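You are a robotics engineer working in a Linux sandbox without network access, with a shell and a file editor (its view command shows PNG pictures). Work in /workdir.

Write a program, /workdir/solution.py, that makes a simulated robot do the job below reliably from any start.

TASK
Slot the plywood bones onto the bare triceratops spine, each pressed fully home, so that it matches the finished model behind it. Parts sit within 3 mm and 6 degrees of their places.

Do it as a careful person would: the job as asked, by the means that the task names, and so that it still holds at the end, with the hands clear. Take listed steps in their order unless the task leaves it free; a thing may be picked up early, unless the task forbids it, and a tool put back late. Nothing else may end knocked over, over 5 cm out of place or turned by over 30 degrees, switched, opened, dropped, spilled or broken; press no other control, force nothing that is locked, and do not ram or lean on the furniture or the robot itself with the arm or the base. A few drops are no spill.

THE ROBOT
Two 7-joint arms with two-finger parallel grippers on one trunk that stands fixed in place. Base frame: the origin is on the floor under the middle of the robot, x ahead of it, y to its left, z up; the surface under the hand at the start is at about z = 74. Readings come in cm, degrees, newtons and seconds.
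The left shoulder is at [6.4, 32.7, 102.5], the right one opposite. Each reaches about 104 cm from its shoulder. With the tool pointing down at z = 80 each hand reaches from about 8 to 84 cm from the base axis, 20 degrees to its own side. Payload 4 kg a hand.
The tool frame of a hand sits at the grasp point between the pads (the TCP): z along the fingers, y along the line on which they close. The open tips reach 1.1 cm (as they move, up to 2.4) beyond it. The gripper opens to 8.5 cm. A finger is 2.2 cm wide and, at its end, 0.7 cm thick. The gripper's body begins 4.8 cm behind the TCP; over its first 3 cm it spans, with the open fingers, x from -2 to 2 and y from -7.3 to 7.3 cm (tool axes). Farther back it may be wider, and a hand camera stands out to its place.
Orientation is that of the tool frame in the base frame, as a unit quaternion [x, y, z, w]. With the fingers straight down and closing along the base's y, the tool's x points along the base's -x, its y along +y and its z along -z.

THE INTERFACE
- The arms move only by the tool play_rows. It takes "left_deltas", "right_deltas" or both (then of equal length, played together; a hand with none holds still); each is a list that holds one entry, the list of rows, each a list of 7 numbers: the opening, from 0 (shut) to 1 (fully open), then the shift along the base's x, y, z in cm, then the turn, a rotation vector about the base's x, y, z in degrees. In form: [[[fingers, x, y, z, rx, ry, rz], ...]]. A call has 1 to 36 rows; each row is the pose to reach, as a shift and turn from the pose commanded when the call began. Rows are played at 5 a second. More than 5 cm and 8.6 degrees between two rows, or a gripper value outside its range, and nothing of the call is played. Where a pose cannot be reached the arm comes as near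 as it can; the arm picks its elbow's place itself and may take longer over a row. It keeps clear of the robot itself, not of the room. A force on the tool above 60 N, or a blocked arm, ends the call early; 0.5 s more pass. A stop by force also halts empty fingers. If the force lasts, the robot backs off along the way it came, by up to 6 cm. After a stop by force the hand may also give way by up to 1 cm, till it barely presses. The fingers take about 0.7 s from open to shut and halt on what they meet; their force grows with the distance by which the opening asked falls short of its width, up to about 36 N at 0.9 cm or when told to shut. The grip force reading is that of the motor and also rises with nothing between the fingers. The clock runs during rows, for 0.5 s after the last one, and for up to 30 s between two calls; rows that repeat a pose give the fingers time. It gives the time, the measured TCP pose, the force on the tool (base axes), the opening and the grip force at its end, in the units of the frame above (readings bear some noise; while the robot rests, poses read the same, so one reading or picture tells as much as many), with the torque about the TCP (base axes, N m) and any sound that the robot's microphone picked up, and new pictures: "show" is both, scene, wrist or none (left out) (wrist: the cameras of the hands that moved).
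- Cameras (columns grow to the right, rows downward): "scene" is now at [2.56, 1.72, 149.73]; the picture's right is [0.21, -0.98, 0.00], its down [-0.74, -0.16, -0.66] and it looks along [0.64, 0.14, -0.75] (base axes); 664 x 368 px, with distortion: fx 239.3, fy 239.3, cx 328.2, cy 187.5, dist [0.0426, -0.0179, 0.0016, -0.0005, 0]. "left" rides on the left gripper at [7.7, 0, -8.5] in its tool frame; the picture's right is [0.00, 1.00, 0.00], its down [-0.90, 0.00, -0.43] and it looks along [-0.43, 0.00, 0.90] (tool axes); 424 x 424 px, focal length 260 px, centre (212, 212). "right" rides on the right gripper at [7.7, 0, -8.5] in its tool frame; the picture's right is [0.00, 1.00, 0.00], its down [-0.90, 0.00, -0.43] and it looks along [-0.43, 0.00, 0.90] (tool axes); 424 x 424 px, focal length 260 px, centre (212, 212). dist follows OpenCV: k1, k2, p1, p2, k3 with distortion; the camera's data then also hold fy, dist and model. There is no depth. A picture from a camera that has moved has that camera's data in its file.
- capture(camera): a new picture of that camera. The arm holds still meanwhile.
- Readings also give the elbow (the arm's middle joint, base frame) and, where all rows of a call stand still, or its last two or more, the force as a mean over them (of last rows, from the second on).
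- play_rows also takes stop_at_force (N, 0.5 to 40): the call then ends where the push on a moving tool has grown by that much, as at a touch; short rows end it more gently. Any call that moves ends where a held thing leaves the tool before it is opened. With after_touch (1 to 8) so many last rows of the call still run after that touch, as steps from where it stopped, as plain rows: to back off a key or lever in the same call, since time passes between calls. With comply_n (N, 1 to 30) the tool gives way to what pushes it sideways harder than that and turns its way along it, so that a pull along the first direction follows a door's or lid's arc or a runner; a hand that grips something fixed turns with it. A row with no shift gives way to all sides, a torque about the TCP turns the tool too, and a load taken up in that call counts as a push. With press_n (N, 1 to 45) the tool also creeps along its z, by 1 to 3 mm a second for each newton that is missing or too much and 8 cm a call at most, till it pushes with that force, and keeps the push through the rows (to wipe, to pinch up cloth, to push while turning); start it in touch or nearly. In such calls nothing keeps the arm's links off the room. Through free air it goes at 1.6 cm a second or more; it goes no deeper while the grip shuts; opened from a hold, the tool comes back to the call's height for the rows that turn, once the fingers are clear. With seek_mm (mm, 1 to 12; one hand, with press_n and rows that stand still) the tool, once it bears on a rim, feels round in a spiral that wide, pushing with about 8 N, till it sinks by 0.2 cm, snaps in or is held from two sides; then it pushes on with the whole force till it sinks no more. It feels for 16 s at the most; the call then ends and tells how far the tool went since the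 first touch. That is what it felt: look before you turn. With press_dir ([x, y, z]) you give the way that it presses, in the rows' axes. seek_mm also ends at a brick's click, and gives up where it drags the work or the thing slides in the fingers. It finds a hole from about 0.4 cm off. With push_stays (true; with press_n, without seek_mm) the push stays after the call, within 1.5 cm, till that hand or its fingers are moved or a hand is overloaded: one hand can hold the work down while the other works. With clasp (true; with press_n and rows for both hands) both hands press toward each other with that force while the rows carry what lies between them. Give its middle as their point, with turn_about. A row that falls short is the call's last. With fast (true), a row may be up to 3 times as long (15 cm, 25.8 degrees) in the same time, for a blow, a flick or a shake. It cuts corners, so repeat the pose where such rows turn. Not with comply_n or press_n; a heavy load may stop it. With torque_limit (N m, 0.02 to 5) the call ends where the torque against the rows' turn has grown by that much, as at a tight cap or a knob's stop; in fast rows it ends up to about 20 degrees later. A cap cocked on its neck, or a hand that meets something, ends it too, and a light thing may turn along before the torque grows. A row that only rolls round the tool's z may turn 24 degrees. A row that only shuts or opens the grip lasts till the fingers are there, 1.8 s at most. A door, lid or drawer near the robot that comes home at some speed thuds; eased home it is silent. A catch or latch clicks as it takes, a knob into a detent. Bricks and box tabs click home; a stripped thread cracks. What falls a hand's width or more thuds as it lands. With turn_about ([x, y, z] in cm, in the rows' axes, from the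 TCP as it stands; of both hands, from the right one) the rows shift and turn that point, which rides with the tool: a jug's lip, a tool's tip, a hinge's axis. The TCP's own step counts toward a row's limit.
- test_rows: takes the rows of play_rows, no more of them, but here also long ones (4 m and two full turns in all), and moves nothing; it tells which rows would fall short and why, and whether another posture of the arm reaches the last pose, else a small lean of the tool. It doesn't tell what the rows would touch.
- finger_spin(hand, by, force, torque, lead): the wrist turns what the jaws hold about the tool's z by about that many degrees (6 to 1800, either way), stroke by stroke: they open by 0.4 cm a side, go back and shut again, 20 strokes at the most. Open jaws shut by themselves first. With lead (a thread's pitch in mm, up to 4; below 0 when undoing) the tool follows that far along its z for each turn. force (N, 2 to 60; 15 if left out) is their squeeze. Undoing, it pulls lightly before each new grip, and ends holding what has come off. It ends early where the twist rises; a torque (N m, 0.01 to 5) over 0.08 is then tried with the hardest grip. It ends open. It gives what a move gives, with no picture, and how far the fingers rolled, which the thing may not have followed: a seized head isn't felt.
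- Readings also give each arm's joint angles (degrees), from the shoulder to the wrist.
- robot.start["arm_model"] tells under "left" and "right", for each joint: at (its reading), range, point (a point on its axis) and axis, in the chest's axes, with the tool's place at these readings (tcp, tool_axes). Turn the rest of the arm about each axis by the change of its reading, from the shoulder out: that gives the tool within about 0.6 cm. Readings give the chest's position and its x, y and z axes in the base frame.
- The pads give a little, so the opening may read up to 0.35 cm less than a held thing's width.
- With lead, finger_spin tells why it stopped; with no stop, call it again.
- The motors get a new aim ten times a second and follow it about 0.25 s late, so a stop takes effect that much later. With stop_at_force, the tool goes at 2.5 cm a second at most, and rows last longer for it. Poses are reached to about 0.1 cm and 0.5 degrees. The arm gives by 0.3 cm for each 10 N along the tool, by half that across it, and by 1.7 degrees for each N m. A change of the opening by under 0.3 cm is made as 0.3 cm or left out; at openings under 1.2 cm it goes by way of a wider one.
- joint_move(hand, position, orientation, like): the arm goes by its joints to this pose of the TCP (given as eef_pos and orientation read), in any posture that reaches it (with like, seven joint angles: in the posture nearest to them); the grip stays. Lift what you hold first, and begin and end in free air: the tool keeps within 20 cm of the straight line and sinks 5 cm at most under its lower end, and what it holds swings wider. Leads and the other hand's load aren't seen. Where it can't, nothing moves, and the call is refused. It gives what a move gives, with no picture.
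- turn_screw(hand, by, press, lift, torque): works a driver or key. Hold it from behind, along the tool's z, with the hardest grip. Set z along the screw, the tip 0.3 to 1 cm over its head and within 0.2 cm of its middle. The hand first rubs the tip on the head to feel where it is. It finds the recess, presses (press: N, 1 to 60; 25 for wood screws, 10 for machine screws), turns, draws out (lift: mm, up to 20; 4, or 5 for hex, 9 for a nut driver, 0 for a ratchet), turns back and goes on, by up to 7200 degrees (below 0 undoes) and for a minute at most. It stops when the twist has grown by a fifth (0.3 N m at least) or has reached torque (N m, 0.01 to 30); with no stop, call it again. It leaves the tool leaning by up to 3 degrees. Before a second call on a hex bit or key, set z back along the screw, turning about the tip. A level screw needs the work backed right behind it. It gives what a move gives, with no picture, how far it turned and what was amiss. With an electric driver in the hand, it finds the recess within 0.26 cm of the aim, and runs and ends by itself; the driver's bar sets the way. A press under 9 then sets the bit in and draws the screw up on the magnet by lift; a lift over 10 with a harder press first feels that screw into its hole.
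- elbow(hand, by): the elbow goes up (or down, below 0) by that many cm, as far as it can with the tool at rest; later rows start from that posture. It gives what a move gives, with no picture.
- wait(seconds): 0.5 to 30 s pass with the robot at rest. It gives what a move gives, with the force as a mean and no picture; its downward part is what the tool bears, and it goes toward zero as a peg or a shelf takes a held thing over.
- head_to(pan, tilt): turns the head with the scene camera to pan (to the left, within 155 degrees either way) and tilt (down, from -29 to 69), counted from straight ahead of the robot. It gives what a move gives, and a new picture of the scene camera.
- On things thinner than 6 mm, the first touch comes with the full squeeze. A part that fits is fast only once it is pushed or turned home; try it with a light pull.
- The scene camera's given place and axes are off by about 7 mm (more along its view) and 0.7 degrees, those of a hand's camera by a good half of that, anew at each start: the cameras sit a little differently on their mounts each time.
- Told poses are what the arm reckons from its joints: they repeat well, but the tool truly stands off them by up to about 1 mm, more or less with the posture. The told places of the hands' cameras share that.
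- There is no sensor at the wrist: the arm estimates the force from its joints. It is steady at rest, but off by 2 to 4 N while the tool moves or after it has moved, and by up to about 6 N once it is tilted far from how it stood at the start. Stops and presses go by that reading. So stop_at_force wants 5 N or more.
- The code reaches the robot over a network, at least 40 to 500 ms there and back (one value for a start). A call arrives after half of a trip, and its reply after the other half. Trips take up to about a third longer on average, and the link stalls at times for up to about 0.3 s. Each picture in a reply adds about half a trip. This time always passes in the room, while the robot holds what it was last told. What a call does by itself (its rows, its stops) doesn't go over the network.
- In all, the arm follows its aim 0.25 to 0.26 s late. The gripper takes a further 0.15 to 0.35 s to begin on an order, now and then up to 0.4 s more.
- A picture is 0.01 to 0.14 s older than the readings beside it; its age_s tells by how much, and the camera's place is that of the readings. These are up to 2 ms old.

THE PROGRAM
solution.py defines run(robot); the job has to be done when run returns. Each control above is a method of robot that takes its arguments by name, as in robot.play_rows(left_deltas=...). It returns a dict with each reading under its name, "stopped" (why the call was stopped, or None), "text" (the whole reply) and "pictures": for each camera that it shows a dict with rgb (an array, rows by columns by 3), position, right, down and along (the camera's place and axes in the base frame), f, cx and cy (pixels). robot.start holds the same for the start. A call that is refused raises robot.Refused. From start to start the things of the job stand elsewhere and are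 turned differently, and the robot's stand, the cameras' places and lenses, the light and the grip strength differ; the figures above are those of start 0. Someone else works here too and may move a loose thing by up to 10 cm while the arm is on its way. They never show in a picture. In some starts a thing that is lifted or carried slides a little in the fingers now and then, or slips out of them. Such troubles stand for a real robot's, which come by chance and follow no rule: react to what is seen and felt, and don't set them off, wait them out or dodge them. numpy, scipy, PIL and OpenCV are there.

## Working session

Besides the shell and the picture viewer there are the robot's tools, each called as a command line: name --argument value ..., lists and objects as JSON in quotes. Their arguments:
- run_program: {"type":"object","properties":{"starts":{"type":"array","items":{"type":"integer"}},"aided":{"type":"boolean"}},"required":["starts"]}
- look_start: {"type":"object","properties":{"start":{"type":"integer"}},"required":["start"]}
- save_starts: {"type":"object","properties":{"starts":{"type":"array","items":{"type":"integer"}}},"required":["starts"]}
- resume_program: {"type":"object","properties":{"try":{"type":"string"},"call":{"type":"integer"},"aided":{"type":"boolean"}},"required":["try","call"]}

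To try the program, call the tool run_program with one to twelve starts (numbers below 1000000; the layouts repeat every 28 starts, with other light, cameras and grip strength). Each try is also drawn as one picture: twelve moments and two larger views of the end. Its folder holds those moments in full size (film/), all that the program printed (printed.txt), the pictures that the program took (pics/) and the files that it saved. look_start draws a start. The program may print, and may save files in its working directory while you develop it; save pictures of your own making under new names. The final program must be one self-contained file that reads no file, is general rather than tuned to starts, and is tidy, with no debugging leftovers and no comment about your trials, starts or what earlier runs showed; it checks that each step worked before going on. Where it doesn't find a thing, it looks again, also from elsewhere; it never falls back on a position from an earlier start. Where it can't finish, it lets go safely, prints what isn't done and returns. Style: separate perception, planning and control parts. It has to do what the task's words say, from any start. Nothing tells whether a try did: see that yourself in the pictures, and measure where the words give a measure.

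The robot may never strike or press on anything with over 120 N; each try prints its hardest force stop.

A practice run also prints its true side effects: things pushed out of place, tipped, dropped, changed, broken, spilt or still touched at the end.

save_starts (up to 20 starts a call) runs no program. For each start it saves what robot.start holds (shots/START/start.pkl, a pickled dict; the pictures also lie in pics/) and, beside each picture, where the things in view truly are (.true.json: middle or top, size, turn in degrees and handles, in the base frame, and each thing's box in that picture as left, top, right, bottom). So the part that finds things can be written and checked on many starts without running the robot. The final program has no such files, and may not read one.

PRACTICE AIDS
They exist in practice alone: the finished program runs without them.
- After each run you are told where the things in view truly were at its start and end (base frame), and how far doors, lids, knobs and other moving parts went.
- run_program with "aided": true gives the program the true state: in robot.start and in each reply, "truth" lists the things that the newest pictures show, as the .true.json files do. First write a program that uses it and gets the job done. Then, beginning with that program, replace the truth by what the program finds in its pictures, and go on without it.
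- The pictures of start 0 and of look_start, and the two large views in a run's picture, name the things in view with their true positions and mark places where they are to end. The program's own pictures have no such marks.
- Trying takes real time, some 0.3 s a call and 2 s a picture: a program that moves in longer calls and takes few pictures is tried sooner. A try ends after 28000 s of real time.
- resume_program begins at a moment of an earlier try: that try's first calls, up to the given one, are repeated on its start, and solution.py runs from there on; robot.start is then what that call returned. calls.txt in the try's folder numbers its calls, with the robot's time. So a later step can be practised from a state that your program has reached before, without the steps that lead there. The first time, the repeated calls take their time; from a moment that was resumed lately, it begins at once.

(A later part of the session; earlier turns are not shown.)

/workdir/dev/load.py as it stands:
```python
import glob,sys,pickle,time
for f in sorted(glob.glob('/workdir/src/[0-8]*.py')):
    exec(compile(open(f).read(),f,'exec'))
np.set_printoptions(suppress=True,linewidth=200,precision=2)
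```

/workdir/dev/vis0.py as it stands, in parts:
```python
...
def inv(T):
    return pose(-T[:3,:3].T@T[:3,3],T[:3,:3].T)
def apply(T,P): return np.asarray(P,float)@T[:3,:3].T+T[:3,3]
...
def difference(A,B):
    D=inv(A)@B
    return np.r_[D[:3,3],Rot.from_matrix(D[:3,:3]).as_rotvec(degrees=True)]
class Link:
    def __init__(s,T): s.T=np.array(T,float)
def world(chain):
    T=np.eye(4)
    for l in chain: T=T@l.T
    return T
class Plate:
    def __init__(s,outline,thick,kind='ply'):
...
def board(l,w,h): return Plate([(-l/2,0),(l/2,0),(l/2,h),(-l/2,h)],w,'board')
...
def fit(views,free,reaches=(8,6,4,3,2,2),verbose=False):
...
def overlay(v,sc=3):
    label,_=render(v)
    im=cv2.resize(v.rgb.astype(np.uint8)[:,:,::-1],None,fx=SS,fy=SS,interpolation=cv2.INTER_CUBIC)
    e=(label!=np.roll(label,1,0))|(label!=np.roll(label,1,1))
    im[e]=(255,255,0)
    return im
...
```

View /workdir/v/o.png

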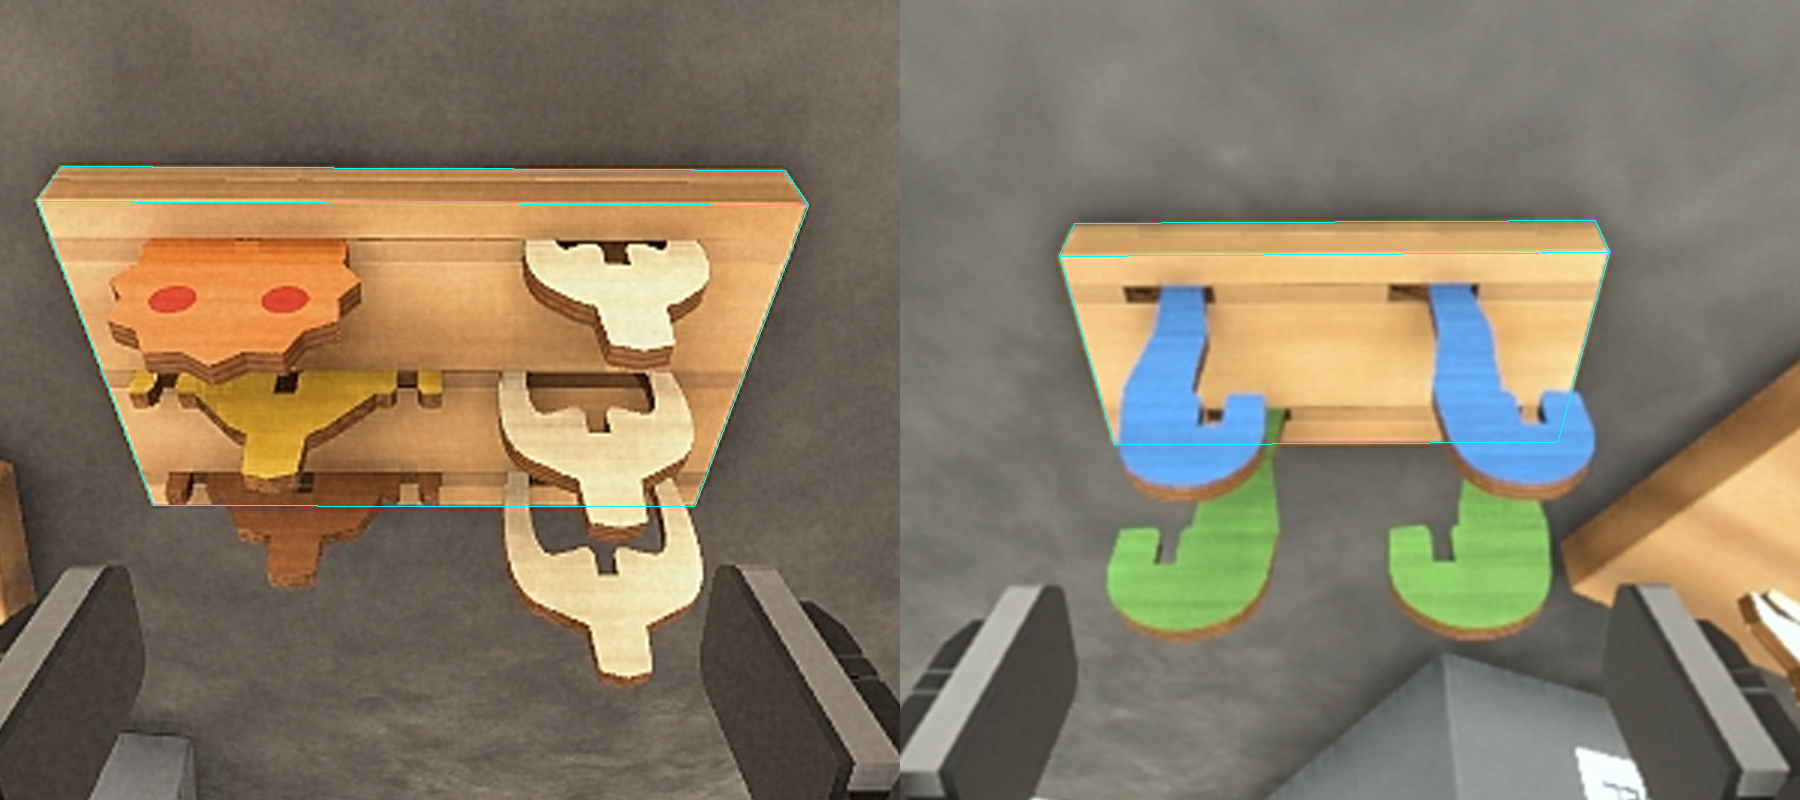

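```bash
cd /workdir; time python3 dev/t1.py
```

```text
3 24655 0.85 0.237
3 24614 0.85 0.227
2 24567 0.87 0.218
2 24553 0.87 0.218
2 24557 0.87 0.218
[ 0.2   0.09  0.25 -0.31  0.07  0.15] [ 57.2   30.86  73.97   0.    -0.01 -79.54]
hip bone [ 4.01  4.38  0.67 -0.25 -0.01  0.05]
shoulder bone [ 4.    0.    0.7  -0.    0.27  0.04]
frill [ 4.5  -4.39  0.73  0.16  0.03  0.01]
long rib [-5.5   4.41  0.71  0.12 -0.12  0.06]
middle rib [-4.81  0.01  0.71  0.14  0.    0.1 ]
short rib [-4.8  -4.41  0.68 -0.14 -0.26  0.14]
3 7585 0.98 0.21
3 7592 0.98 0.192
2 7607 0.98 0.187
2 7590 0.98 0.184
2 7611 0.98 0.188
[ 0.   -0.18 -0.49  0.27 -0.23  0.15] [ 71.11 -27.81  74.01   0.    -0.   -61.75]
hind leg [ 4.04  2.47  0.73 -0.13 -0.13 -0.08]
hind leg [-3.95  2.46  0.74 -0.15 -0.28  0.02]
foreleg [ 4.03 -2.52  0.68 -0.06 -0.29  0.15]
foreleg [-3.96 -2.52  0.68 -0.04 -0.51  0.09]
3 14448 0.79 0.496
3 14439 0.78 0.466
2 14183 0.75 0.431
2 14122 0.74 0.419
2 14132 0.74 0.419
[ 70.99   1.47  73.92   0.01  -0.01 -94.18]
3 15211 0.78 0.311
3 15175 0.79 0.3
2 15072 0.79 0.286
2 15063 0.78 0.284
2 15033 0.79 0.285
[ 100.22    4.16   82.94    0.     -0.   -115.76]
hip bone [-0.02  0.04  0.06  0.01  0.12 -0.05]
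middle rib [-0.01  0.04 -0.02  0.06  0.04 -0.07]
long rib [ 0.01  0.03 -0.01 -0.02  0.1   0.05]
short rib [ 0.01  0.02 -0.   -0.18  0.06 -0.07]
shoulder bone [ 0.01  0.02 -0.01 -0.16  0.03  0.03]
frill [ 0.01  0.01  0.04  0.04 -0.07 -0.01]
hind leg [-0.01 -0.    0.03 -0.12 -0.2  -0.01]
hind leg [ 0.02 -0.03  0.05 -0.07 -0.24  0.03]
foreleg [ 0.01  0.01 -0.03  0.04 -0.37  0.05]
foreleg [ 0.04 -0.01 -0.02 -0.05 -0.48  0.13]
real	0m36.665s
user	0m41.475s
sys	0m1.769s
```

View /workdir/v/o.png

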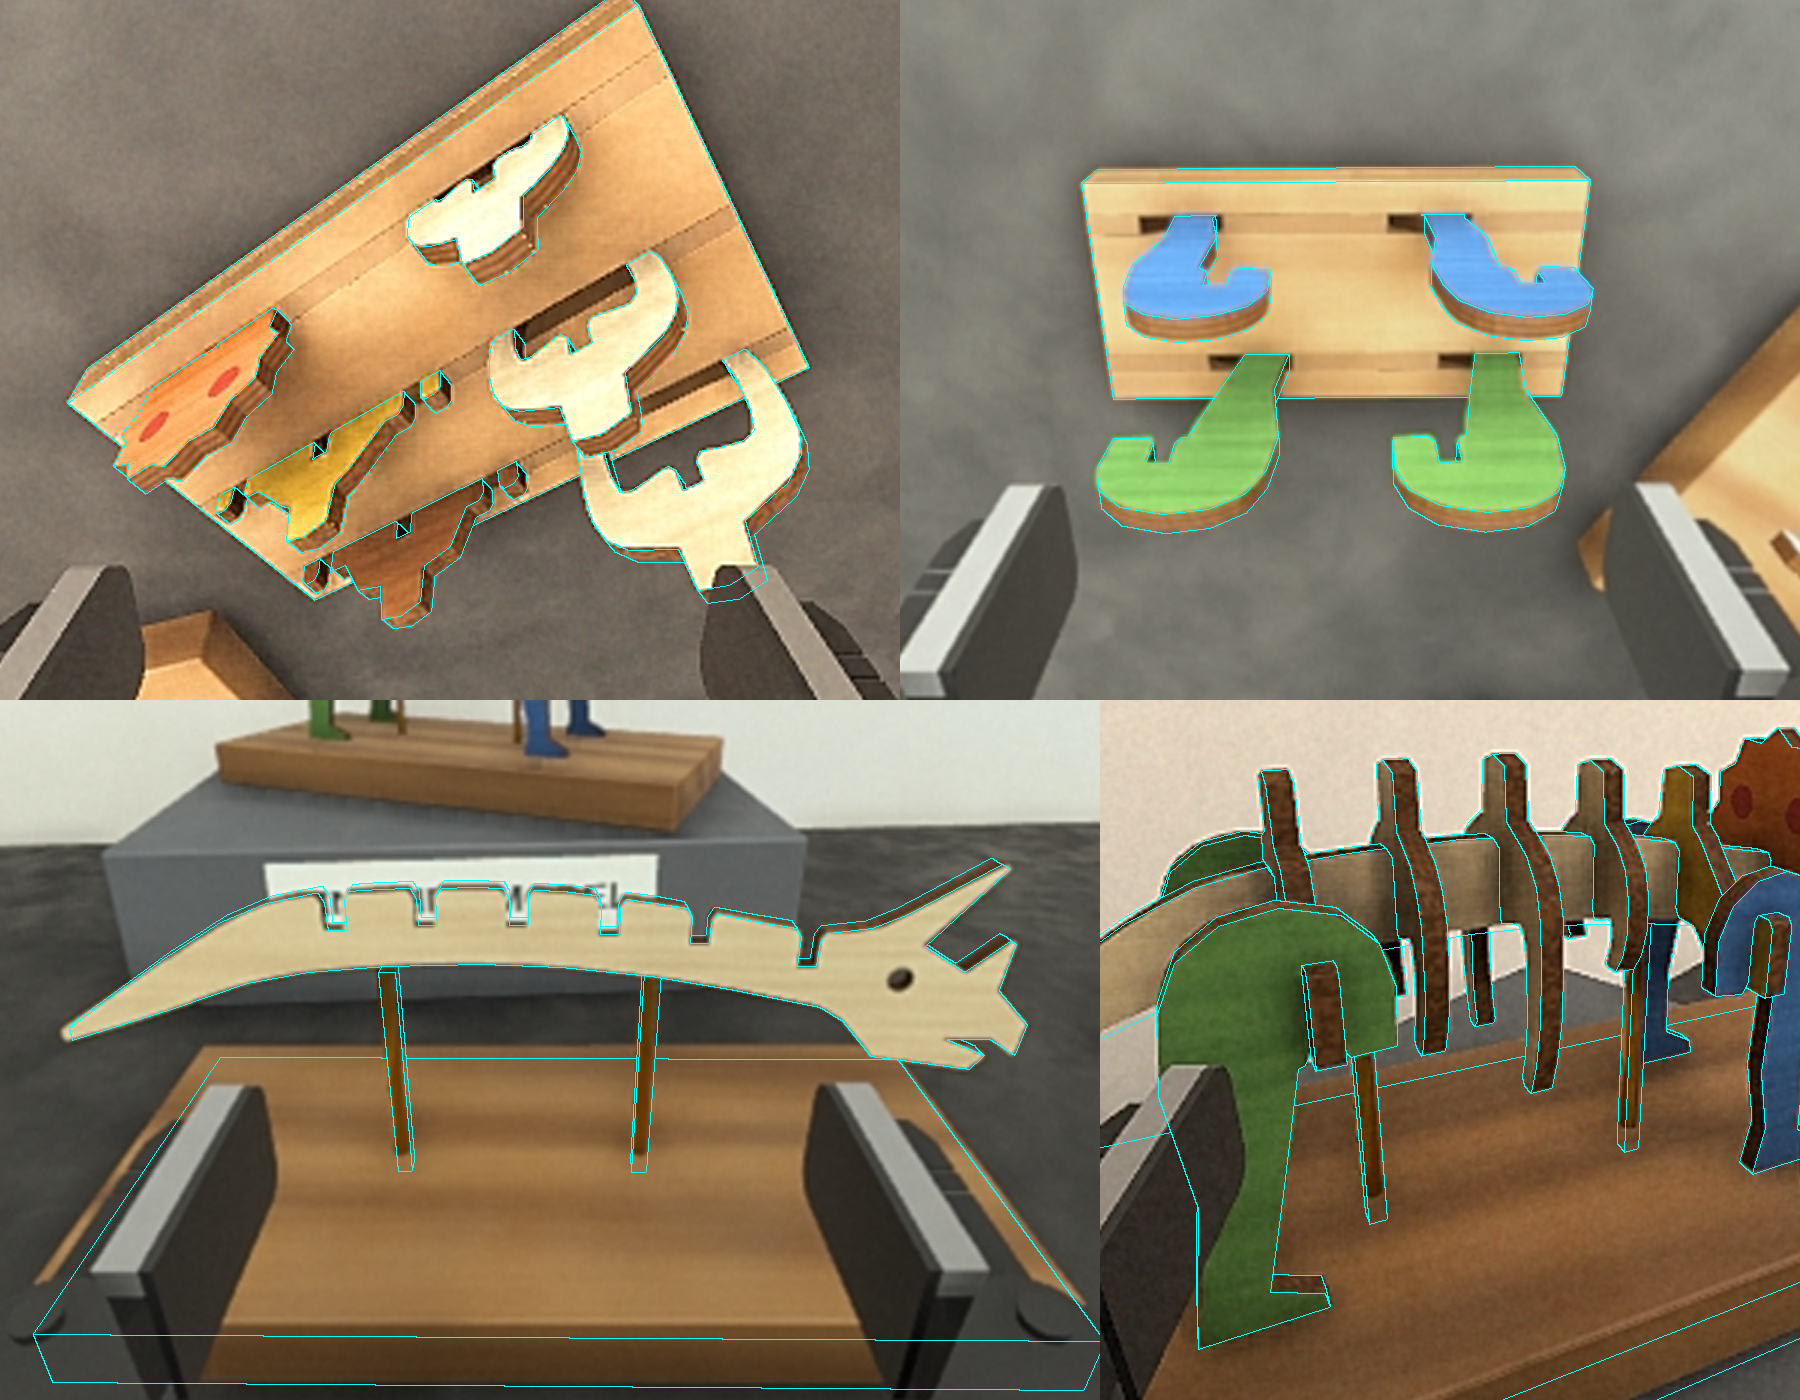

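```bash
cd /workdir; cat > dev/t2.py <<'EOF'
exec(open('dev/load.py').read())
import vis0 as V
vb,vl,vs,vf,bh,lh,sp,fm,mL,mR=pickle.load(open('dev/t1.pkl','rb'))
for L,W,H in [(30,14,2.4),(30,14,2.6),(30,14,2.8),(30,14,3.0)]:
    for vv,h in ((vs,sp),(vf,fm)):
        th=vv[0].things
        th[0]=(V.board(L,W,H),th[0][1])
        for i in (2,3): th[i]=(V.Plate([(-.22,H-2),(.22,H-2),(.22,8),(-.22,8)],.44),th[i][1])
        fr={h:[.5,.5,.2,.02,.02,1]}
        for v in vv: fr[v.link]=[.05]*3+[.1]*3
        V.fit(vv,fr,(4,3,2),verbose=True)
        print(L,W,H,V.difference(np.eye(4),h.T).round(3))
    if H==2.8: cv2.imwrite('v/o.png',np.vstack([np.hstack([V.overlay(vs[0])[400:1100,50:1200],V.overlay(vf[1])[400:1100,200:900]]),np.hstack([V.overlay(vs[6])[400:1100,50:1200],V.overlay(vs[4])[400:1100,100:800]])]))
EOF
time python3 dev/t2.py
```

```text
4 14718 0.92 0.526
3 14477 0.9 0.477
2 14303 0.85 0.438
30 14 2.4 [ 70.98   1.48  73.92   0.01  -0.01 -94.15]
4 15276 0.86 0.355
3 15102 0.82 0.309
2 15138 0.79 0.28
30 14 2.4 [ 100.22    4.16   82.93    0.     -0.   -115.73]
4 14631 0.93 0.494
3 14361 0.91 0.411
2 14313 0.87 0.383
30 14 2.6 [ 70.9    1.51  73.96   0.02  -0.01 -94.01]
4 15256 0.87 0.362
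3 15124 0.85 0.329
2 15166 0.83 0.302
30 14 2.6 [ 100.23    4.16   82.93    0.     -0.   -115.75]
4 14752 0.93 0.597
3 14498 0.9 0.528
2 14448 0.87 0.482
30 14 2.8 [ 70.84   1.52  73.98   0.02  -0.01 -93.87]
4 15239 0.87 0.356
3 15165 0.84 0.31
2 15233 0.83 0.288
30 14 2.8 [ 100.22    4.17   82.93    0.     -0.   -115.71]
4 14757 0.92 0.626
3 14439 0.87 0.57
2 14360 0.77 0.451
30 14 3.0 [ 70.88   1.51  73.97   0.02  -0.01 -93.99]
4 15207 0.87 0.367
3 15077 0.82 0.325
2 15074 0.79 0.289
30 14 3.0 [ 100.22    4.16   82.93    0.      0.   -115.75]
real	0m20.198s
user	0m20.687s
sys	0m0.771s
```

View /workdir/v/o.png

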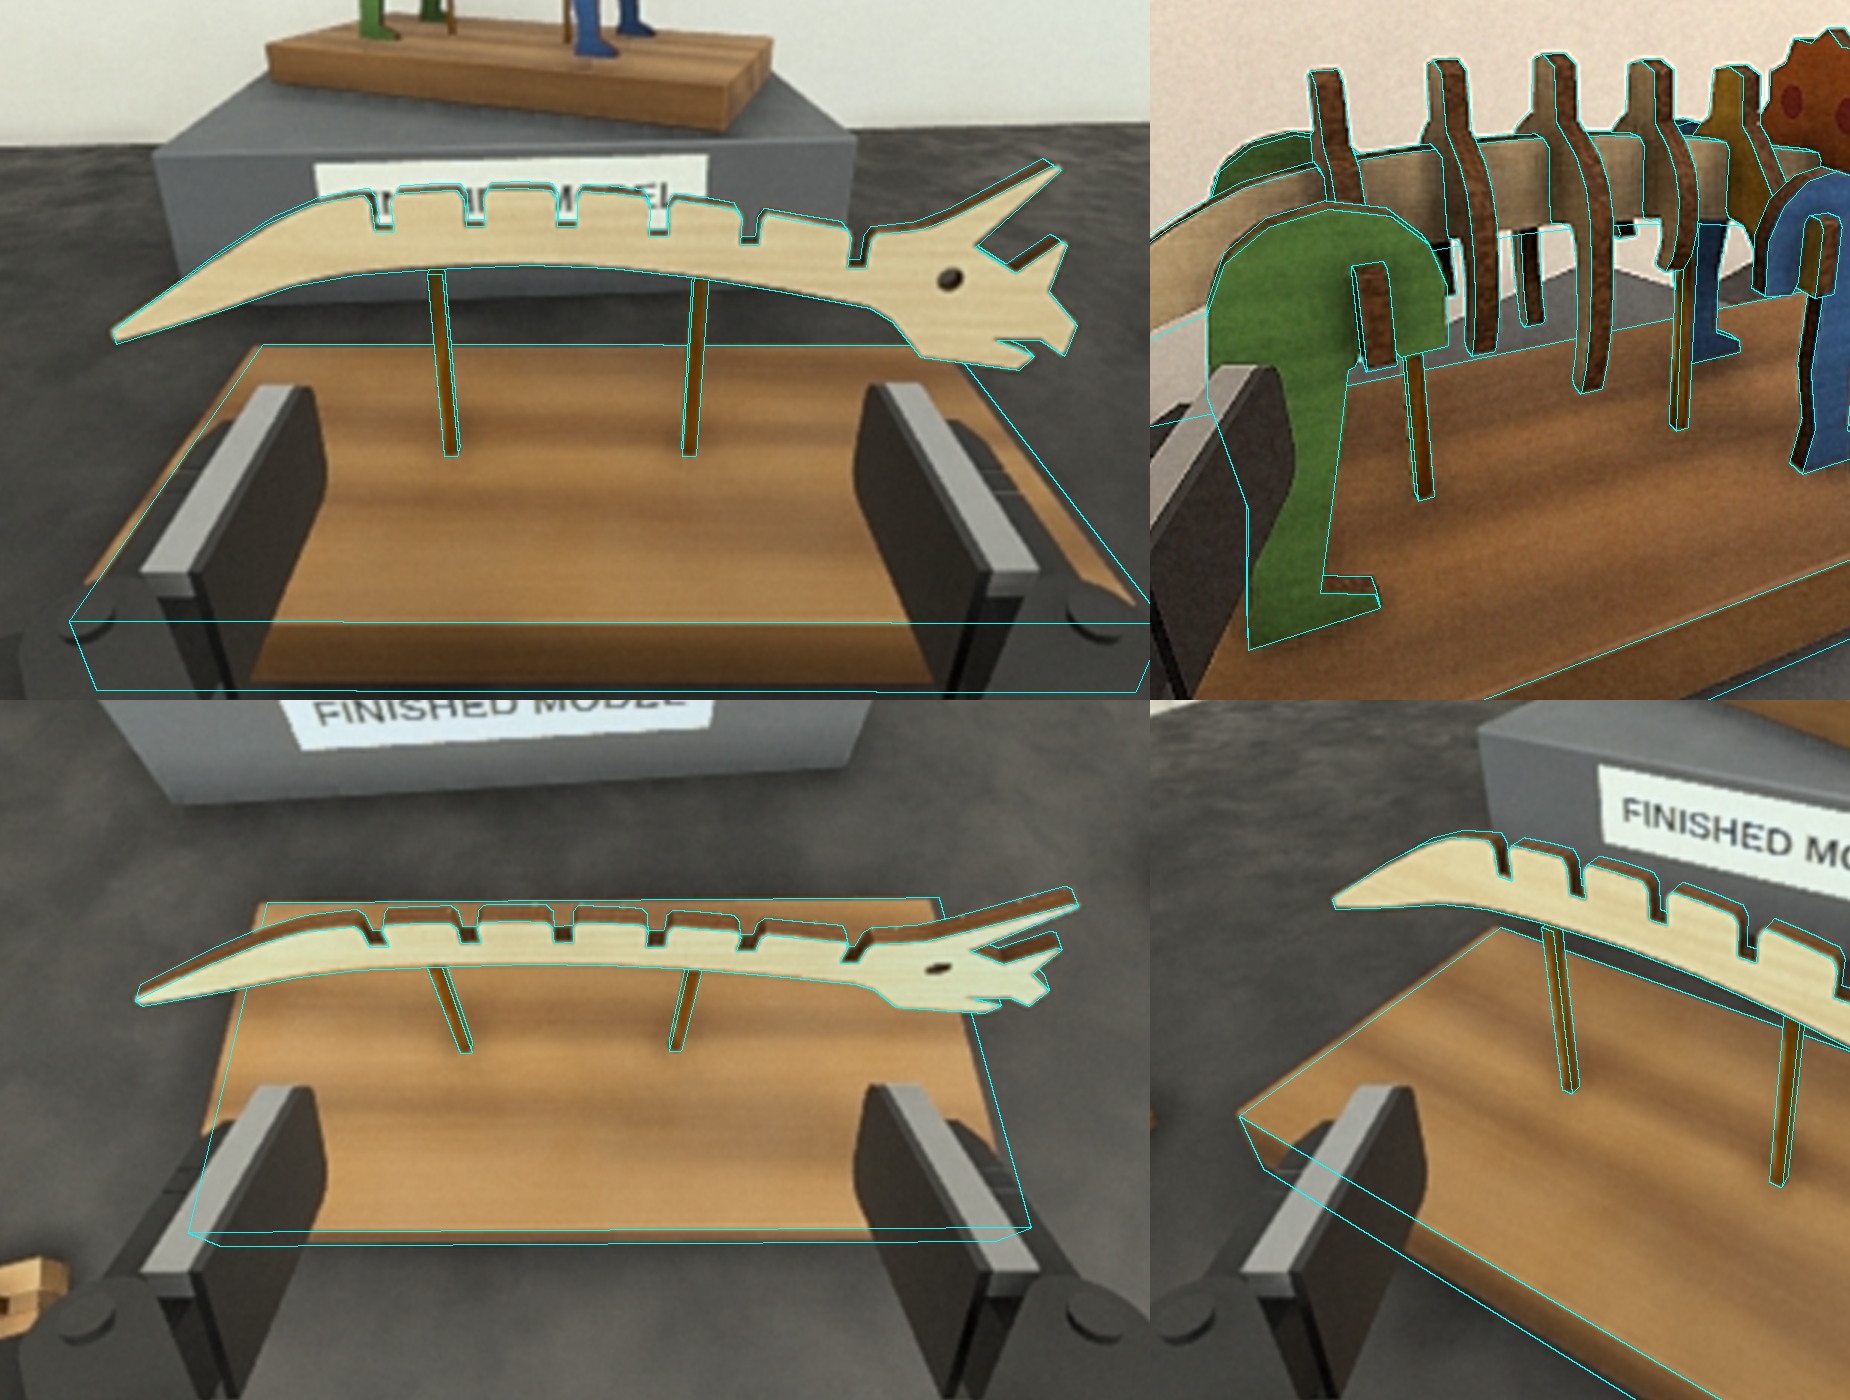

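```bash
cd /workdir; cat > dev/t3.py <<'EOF'
exec(open('dev/load.py').read())
import vis0 as V
vb,vl,vs,vf,bh,lh,sp,fm,mL,mR=pickle.load(open('dev/t1.pkl','rb'))
base=V.Plate([(-15.5,0),(14.5,0),(14.5,2.65),(-15.5,2.65)],14,'board'); spine=vs[0].things[1][0]
post=V.Plate([(-.22,.65),(.22,.65),(.22,8),(-.22,8)],.44)
for th in (vs[0].things,vf[0].things):
    th[0]=(base,th[0][1]); th[1]=(spine,th[1][1])
    for i in (2,3): th[i]=(post,th[i][1])
def refine(M,shape,sig=0.1,fixed=lambda o:np.zeros(o.shape,bool)):
    o=shape.outline; N=len(o); H=np.eye(2*N)/sig**2; g=np.zeros(2*N); ht=0;gt=0
    H[np.diag_indices(2*N)]+=fixed(o).ravel()*1e8
    e=np.roll(o,-1,0)-o
    for v,k,Q,n,aim,wt in M:
        if v.things[k][0] is not shape: continue
        T=V.inv(V.world(v.chain))@V.world(v.things[k][1]); X=V.apply(T,Q); xy=X[:,:2]/X[:,2:]
        r=((xy*v.f+v.c)*n).sum(1)-aim
        G=(np.c_[n,-(n*xy).sum(1)]*v.f/X[:,2:])@T[:3,:3]
        q=Q[:,[0,2]]; t=np.clip(((q[:,None]-o)*e).sum(2)/(e*e).sum(1),0,1); d=np.linalg.norm(q[:,None]-o-t[...,None]*e,axis=2)
        i=d.argmin(1); rr=np.arange(len(i)); t=t[rr,i]; ok=d[rr,i]<0.25
        J=np.zeros((len(r),N,2)); J[rr,i]=G[:,[0,2]]*(1-t)[:,None]; J[rr,(i+1)%N]=G[:,[0,2]]*t[:,None]; J=J.reshape(len(r),-1)
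        w=ok*wt/(1+(r/1.)**2)**2*2
        H+=J.T@(J*w[:,None]); g+=J.T@(w*r)
        Jt=G[:,1]*np.sign(Q[:,1])*.5; ht+=(w*Jt*Jt).sum(); gt+=(w*Jt*r).sum()
    d=-np.linalg.solve(H,g).reshape(N,2)
    return o+d,-gt/ht
def slotfix(o):
    f=np.zeros(o.shape,bool)
    for x,_ in SPINE_SLOTS: f[abs(o[:,0]-x)<.5,0]=True
    return f
for it in range(4):
    M=[]
    for vv,h in ((vs,sp),(vf,fm)):
        fr={h:[.5,.5,.2,.02,.02,1]}
        for v in vv: fr[v.link]=[.04]*3+[.07]*3
        if vv is vs: fr[mR]=[.05]*3+[.1]*3
        M+=V.fit(vv,fr,(3,2),verbose=True)
        print(V.difference(np.eye(4),h.T).round(3))
    o,dt=refine(M,base,.3); print(o.round(2).tolist(),dt)
    x0,x1,H=o[[0,3],0].mean(),o[[1,2],0].mean(),o[2:,1].mean()
    base.__init__([(x0,0),(x1,0),(x1,H),(x0,H)],14,'board')
    o,dt=refine(M,spine,.1,slotfix); spine.__init__(o,.6); print(dt)
print([tuple(p) for p in spine.outline.round(2).tolist()])
print(V.difference(np.eye(4),mR.T))
cv2.imwrite('v/o.png',np.vstack([np.hstack([V.overlay(vs[0])[400:1100,50:1200],V.overlay(vf[0])[400:1100,500:1200]]),np.hstack([V.overlay(vs[6])[400:1100,50:1200],V.overlay(vs[2])[400:1100,400:1100]])]))
pickle.dump((vb,vl,vs,vf,bh,lh,sp,fm,mL,mR),open('dev/t3.pkl','wb'))
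EOF
time python3 dev/t3.py
```

```text
3 14381 0.91 0.43
2 14375 0.91 0.395
[ 70.92   1.51  73.94   0.01  -0.01 -94.06]
3 15060 0.86 0.324
2 15129 0.85 0.303
[ 100.23    4.15   82.93    0.     -0.   -115.76]
[[-15.57, 0.18], [14.33, 0.09], [14.6, 2.68], [-15.51, 2.62]] 0.026616901767695763
-0.01746589244266916
3 14573 0.93 0.28
2 14564 0.94 0.271
[ 70.9    1.52  73.93   0.01  -0.01 -94.03]
3 15119 0.86 0.277
2 15187 0.86 0.266
[ 100.23    4.15   82.94    0.     -0.   -115.73]
[[-15.62, 0.22], [14.34, 0.04], [14.58, 2.68], [-15.51, 2.64]] 0.020756977475782097
-0.023504055068801648
3 14653 0.93 0.213
2 14633 0.95 0.201
[ 70.91   1.52  73.92   0.01  -0.02 -94.03]
3 15148 0.86 0.272
2 15282 0.86 0.26
[ 100.24    4.15   82.95    0.01   -0.   -115.72]
[[-15.65, 0.22], [14.35, 0.04], [14.56, 2.69], [-15.51, 2.65]] 0.013933064936282958
-0.023631263068515554
3 14697 0.94 0.19
2 14654 0.95 0.18
[ 70.9    1.52  73.92   0.01  -0.02 -94.03]
3 15235 0.86 0.276
2 15318 0.86 0.263
[ 100.24    4.15   82.95    0.01   -0.   -115.72]
[[-15.65, 0.15], [14.34, 0.07], [14.56, 2.69], [-15.51, 2.65]] 0.011554448383372157
-0.023722960727717173
[(-16.27, 7.59), (-12.58, 8.78), (-10.16, 9.71), (-8.07, 10.15), (-5.59, 10.36), (-2.57, 10.46), (-0.08, 10.33), (2.67, 9.99), (5.36, 9.54), (8.23, 8.9), (9.05, 8.37), (10.19, 7.02), (13.42, 6.52), (13.91, 7.05), (12.35, 7.72), (13.89, 7.72), (14.83, 7.01), (14.94, 8.22), (13.74, 9.42), (13.91, 11.13), (13.77, 11.11), (12.63, 10.04), (11.02, 11.03), (13.17, 13.54), (13.05, 13.61), (10.31, 11.95), (9.63, 11.55), (8.06, 11.4), (8.08, 11.42), (7.91, 11.17), (7.91, 10.22), (7.29, 10.24), (7.29, 11.38), (7.12, 11.57), (5.93, 11.82), (4.68, 12.09), (4.51, 11.85), (4.51, 11.03), (3.89, 11.04), (3.89, 12.04), (3.72, 12.26), (2.76, 12.4), (1.88, 12.51), (1.71, 12.24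), (1.71, 11.32), (1.09, 11.31), (1.09, 12.37), (0.92, 12.64), (-0.02, 12.73), (-0.92, 12.79), (-1.09, 12.54), (-1.09, 11.6), (-1.71, 11.61), (-1.71, 12.48), (-1.88, 12.84), (-2.75, 12.85), (-3.72, 12.85), (-3.89, 12.62), (-3.89, 11.62), (-4.51, 11.61), (-4.51, 12.42), (-4.68, 12.8), (-5.51, 12.78), (-6.52, 12.73), (-6.69, 12.6), (-6.69, 11.53), (-7.31, 11.51), (-7.31, 12.25), (-7.48, 12.63), (-7.63, 12.66), (-9.09, 12.37), (-10.53, 11.66), (-12.6, 10.39), (-16.3, 8.03)]
[ 0.01 -0.21 -0.45  0.15 -0.27  0.25]
real	0m12.623s
user	0m14.089s
sys	0m0.623s
```

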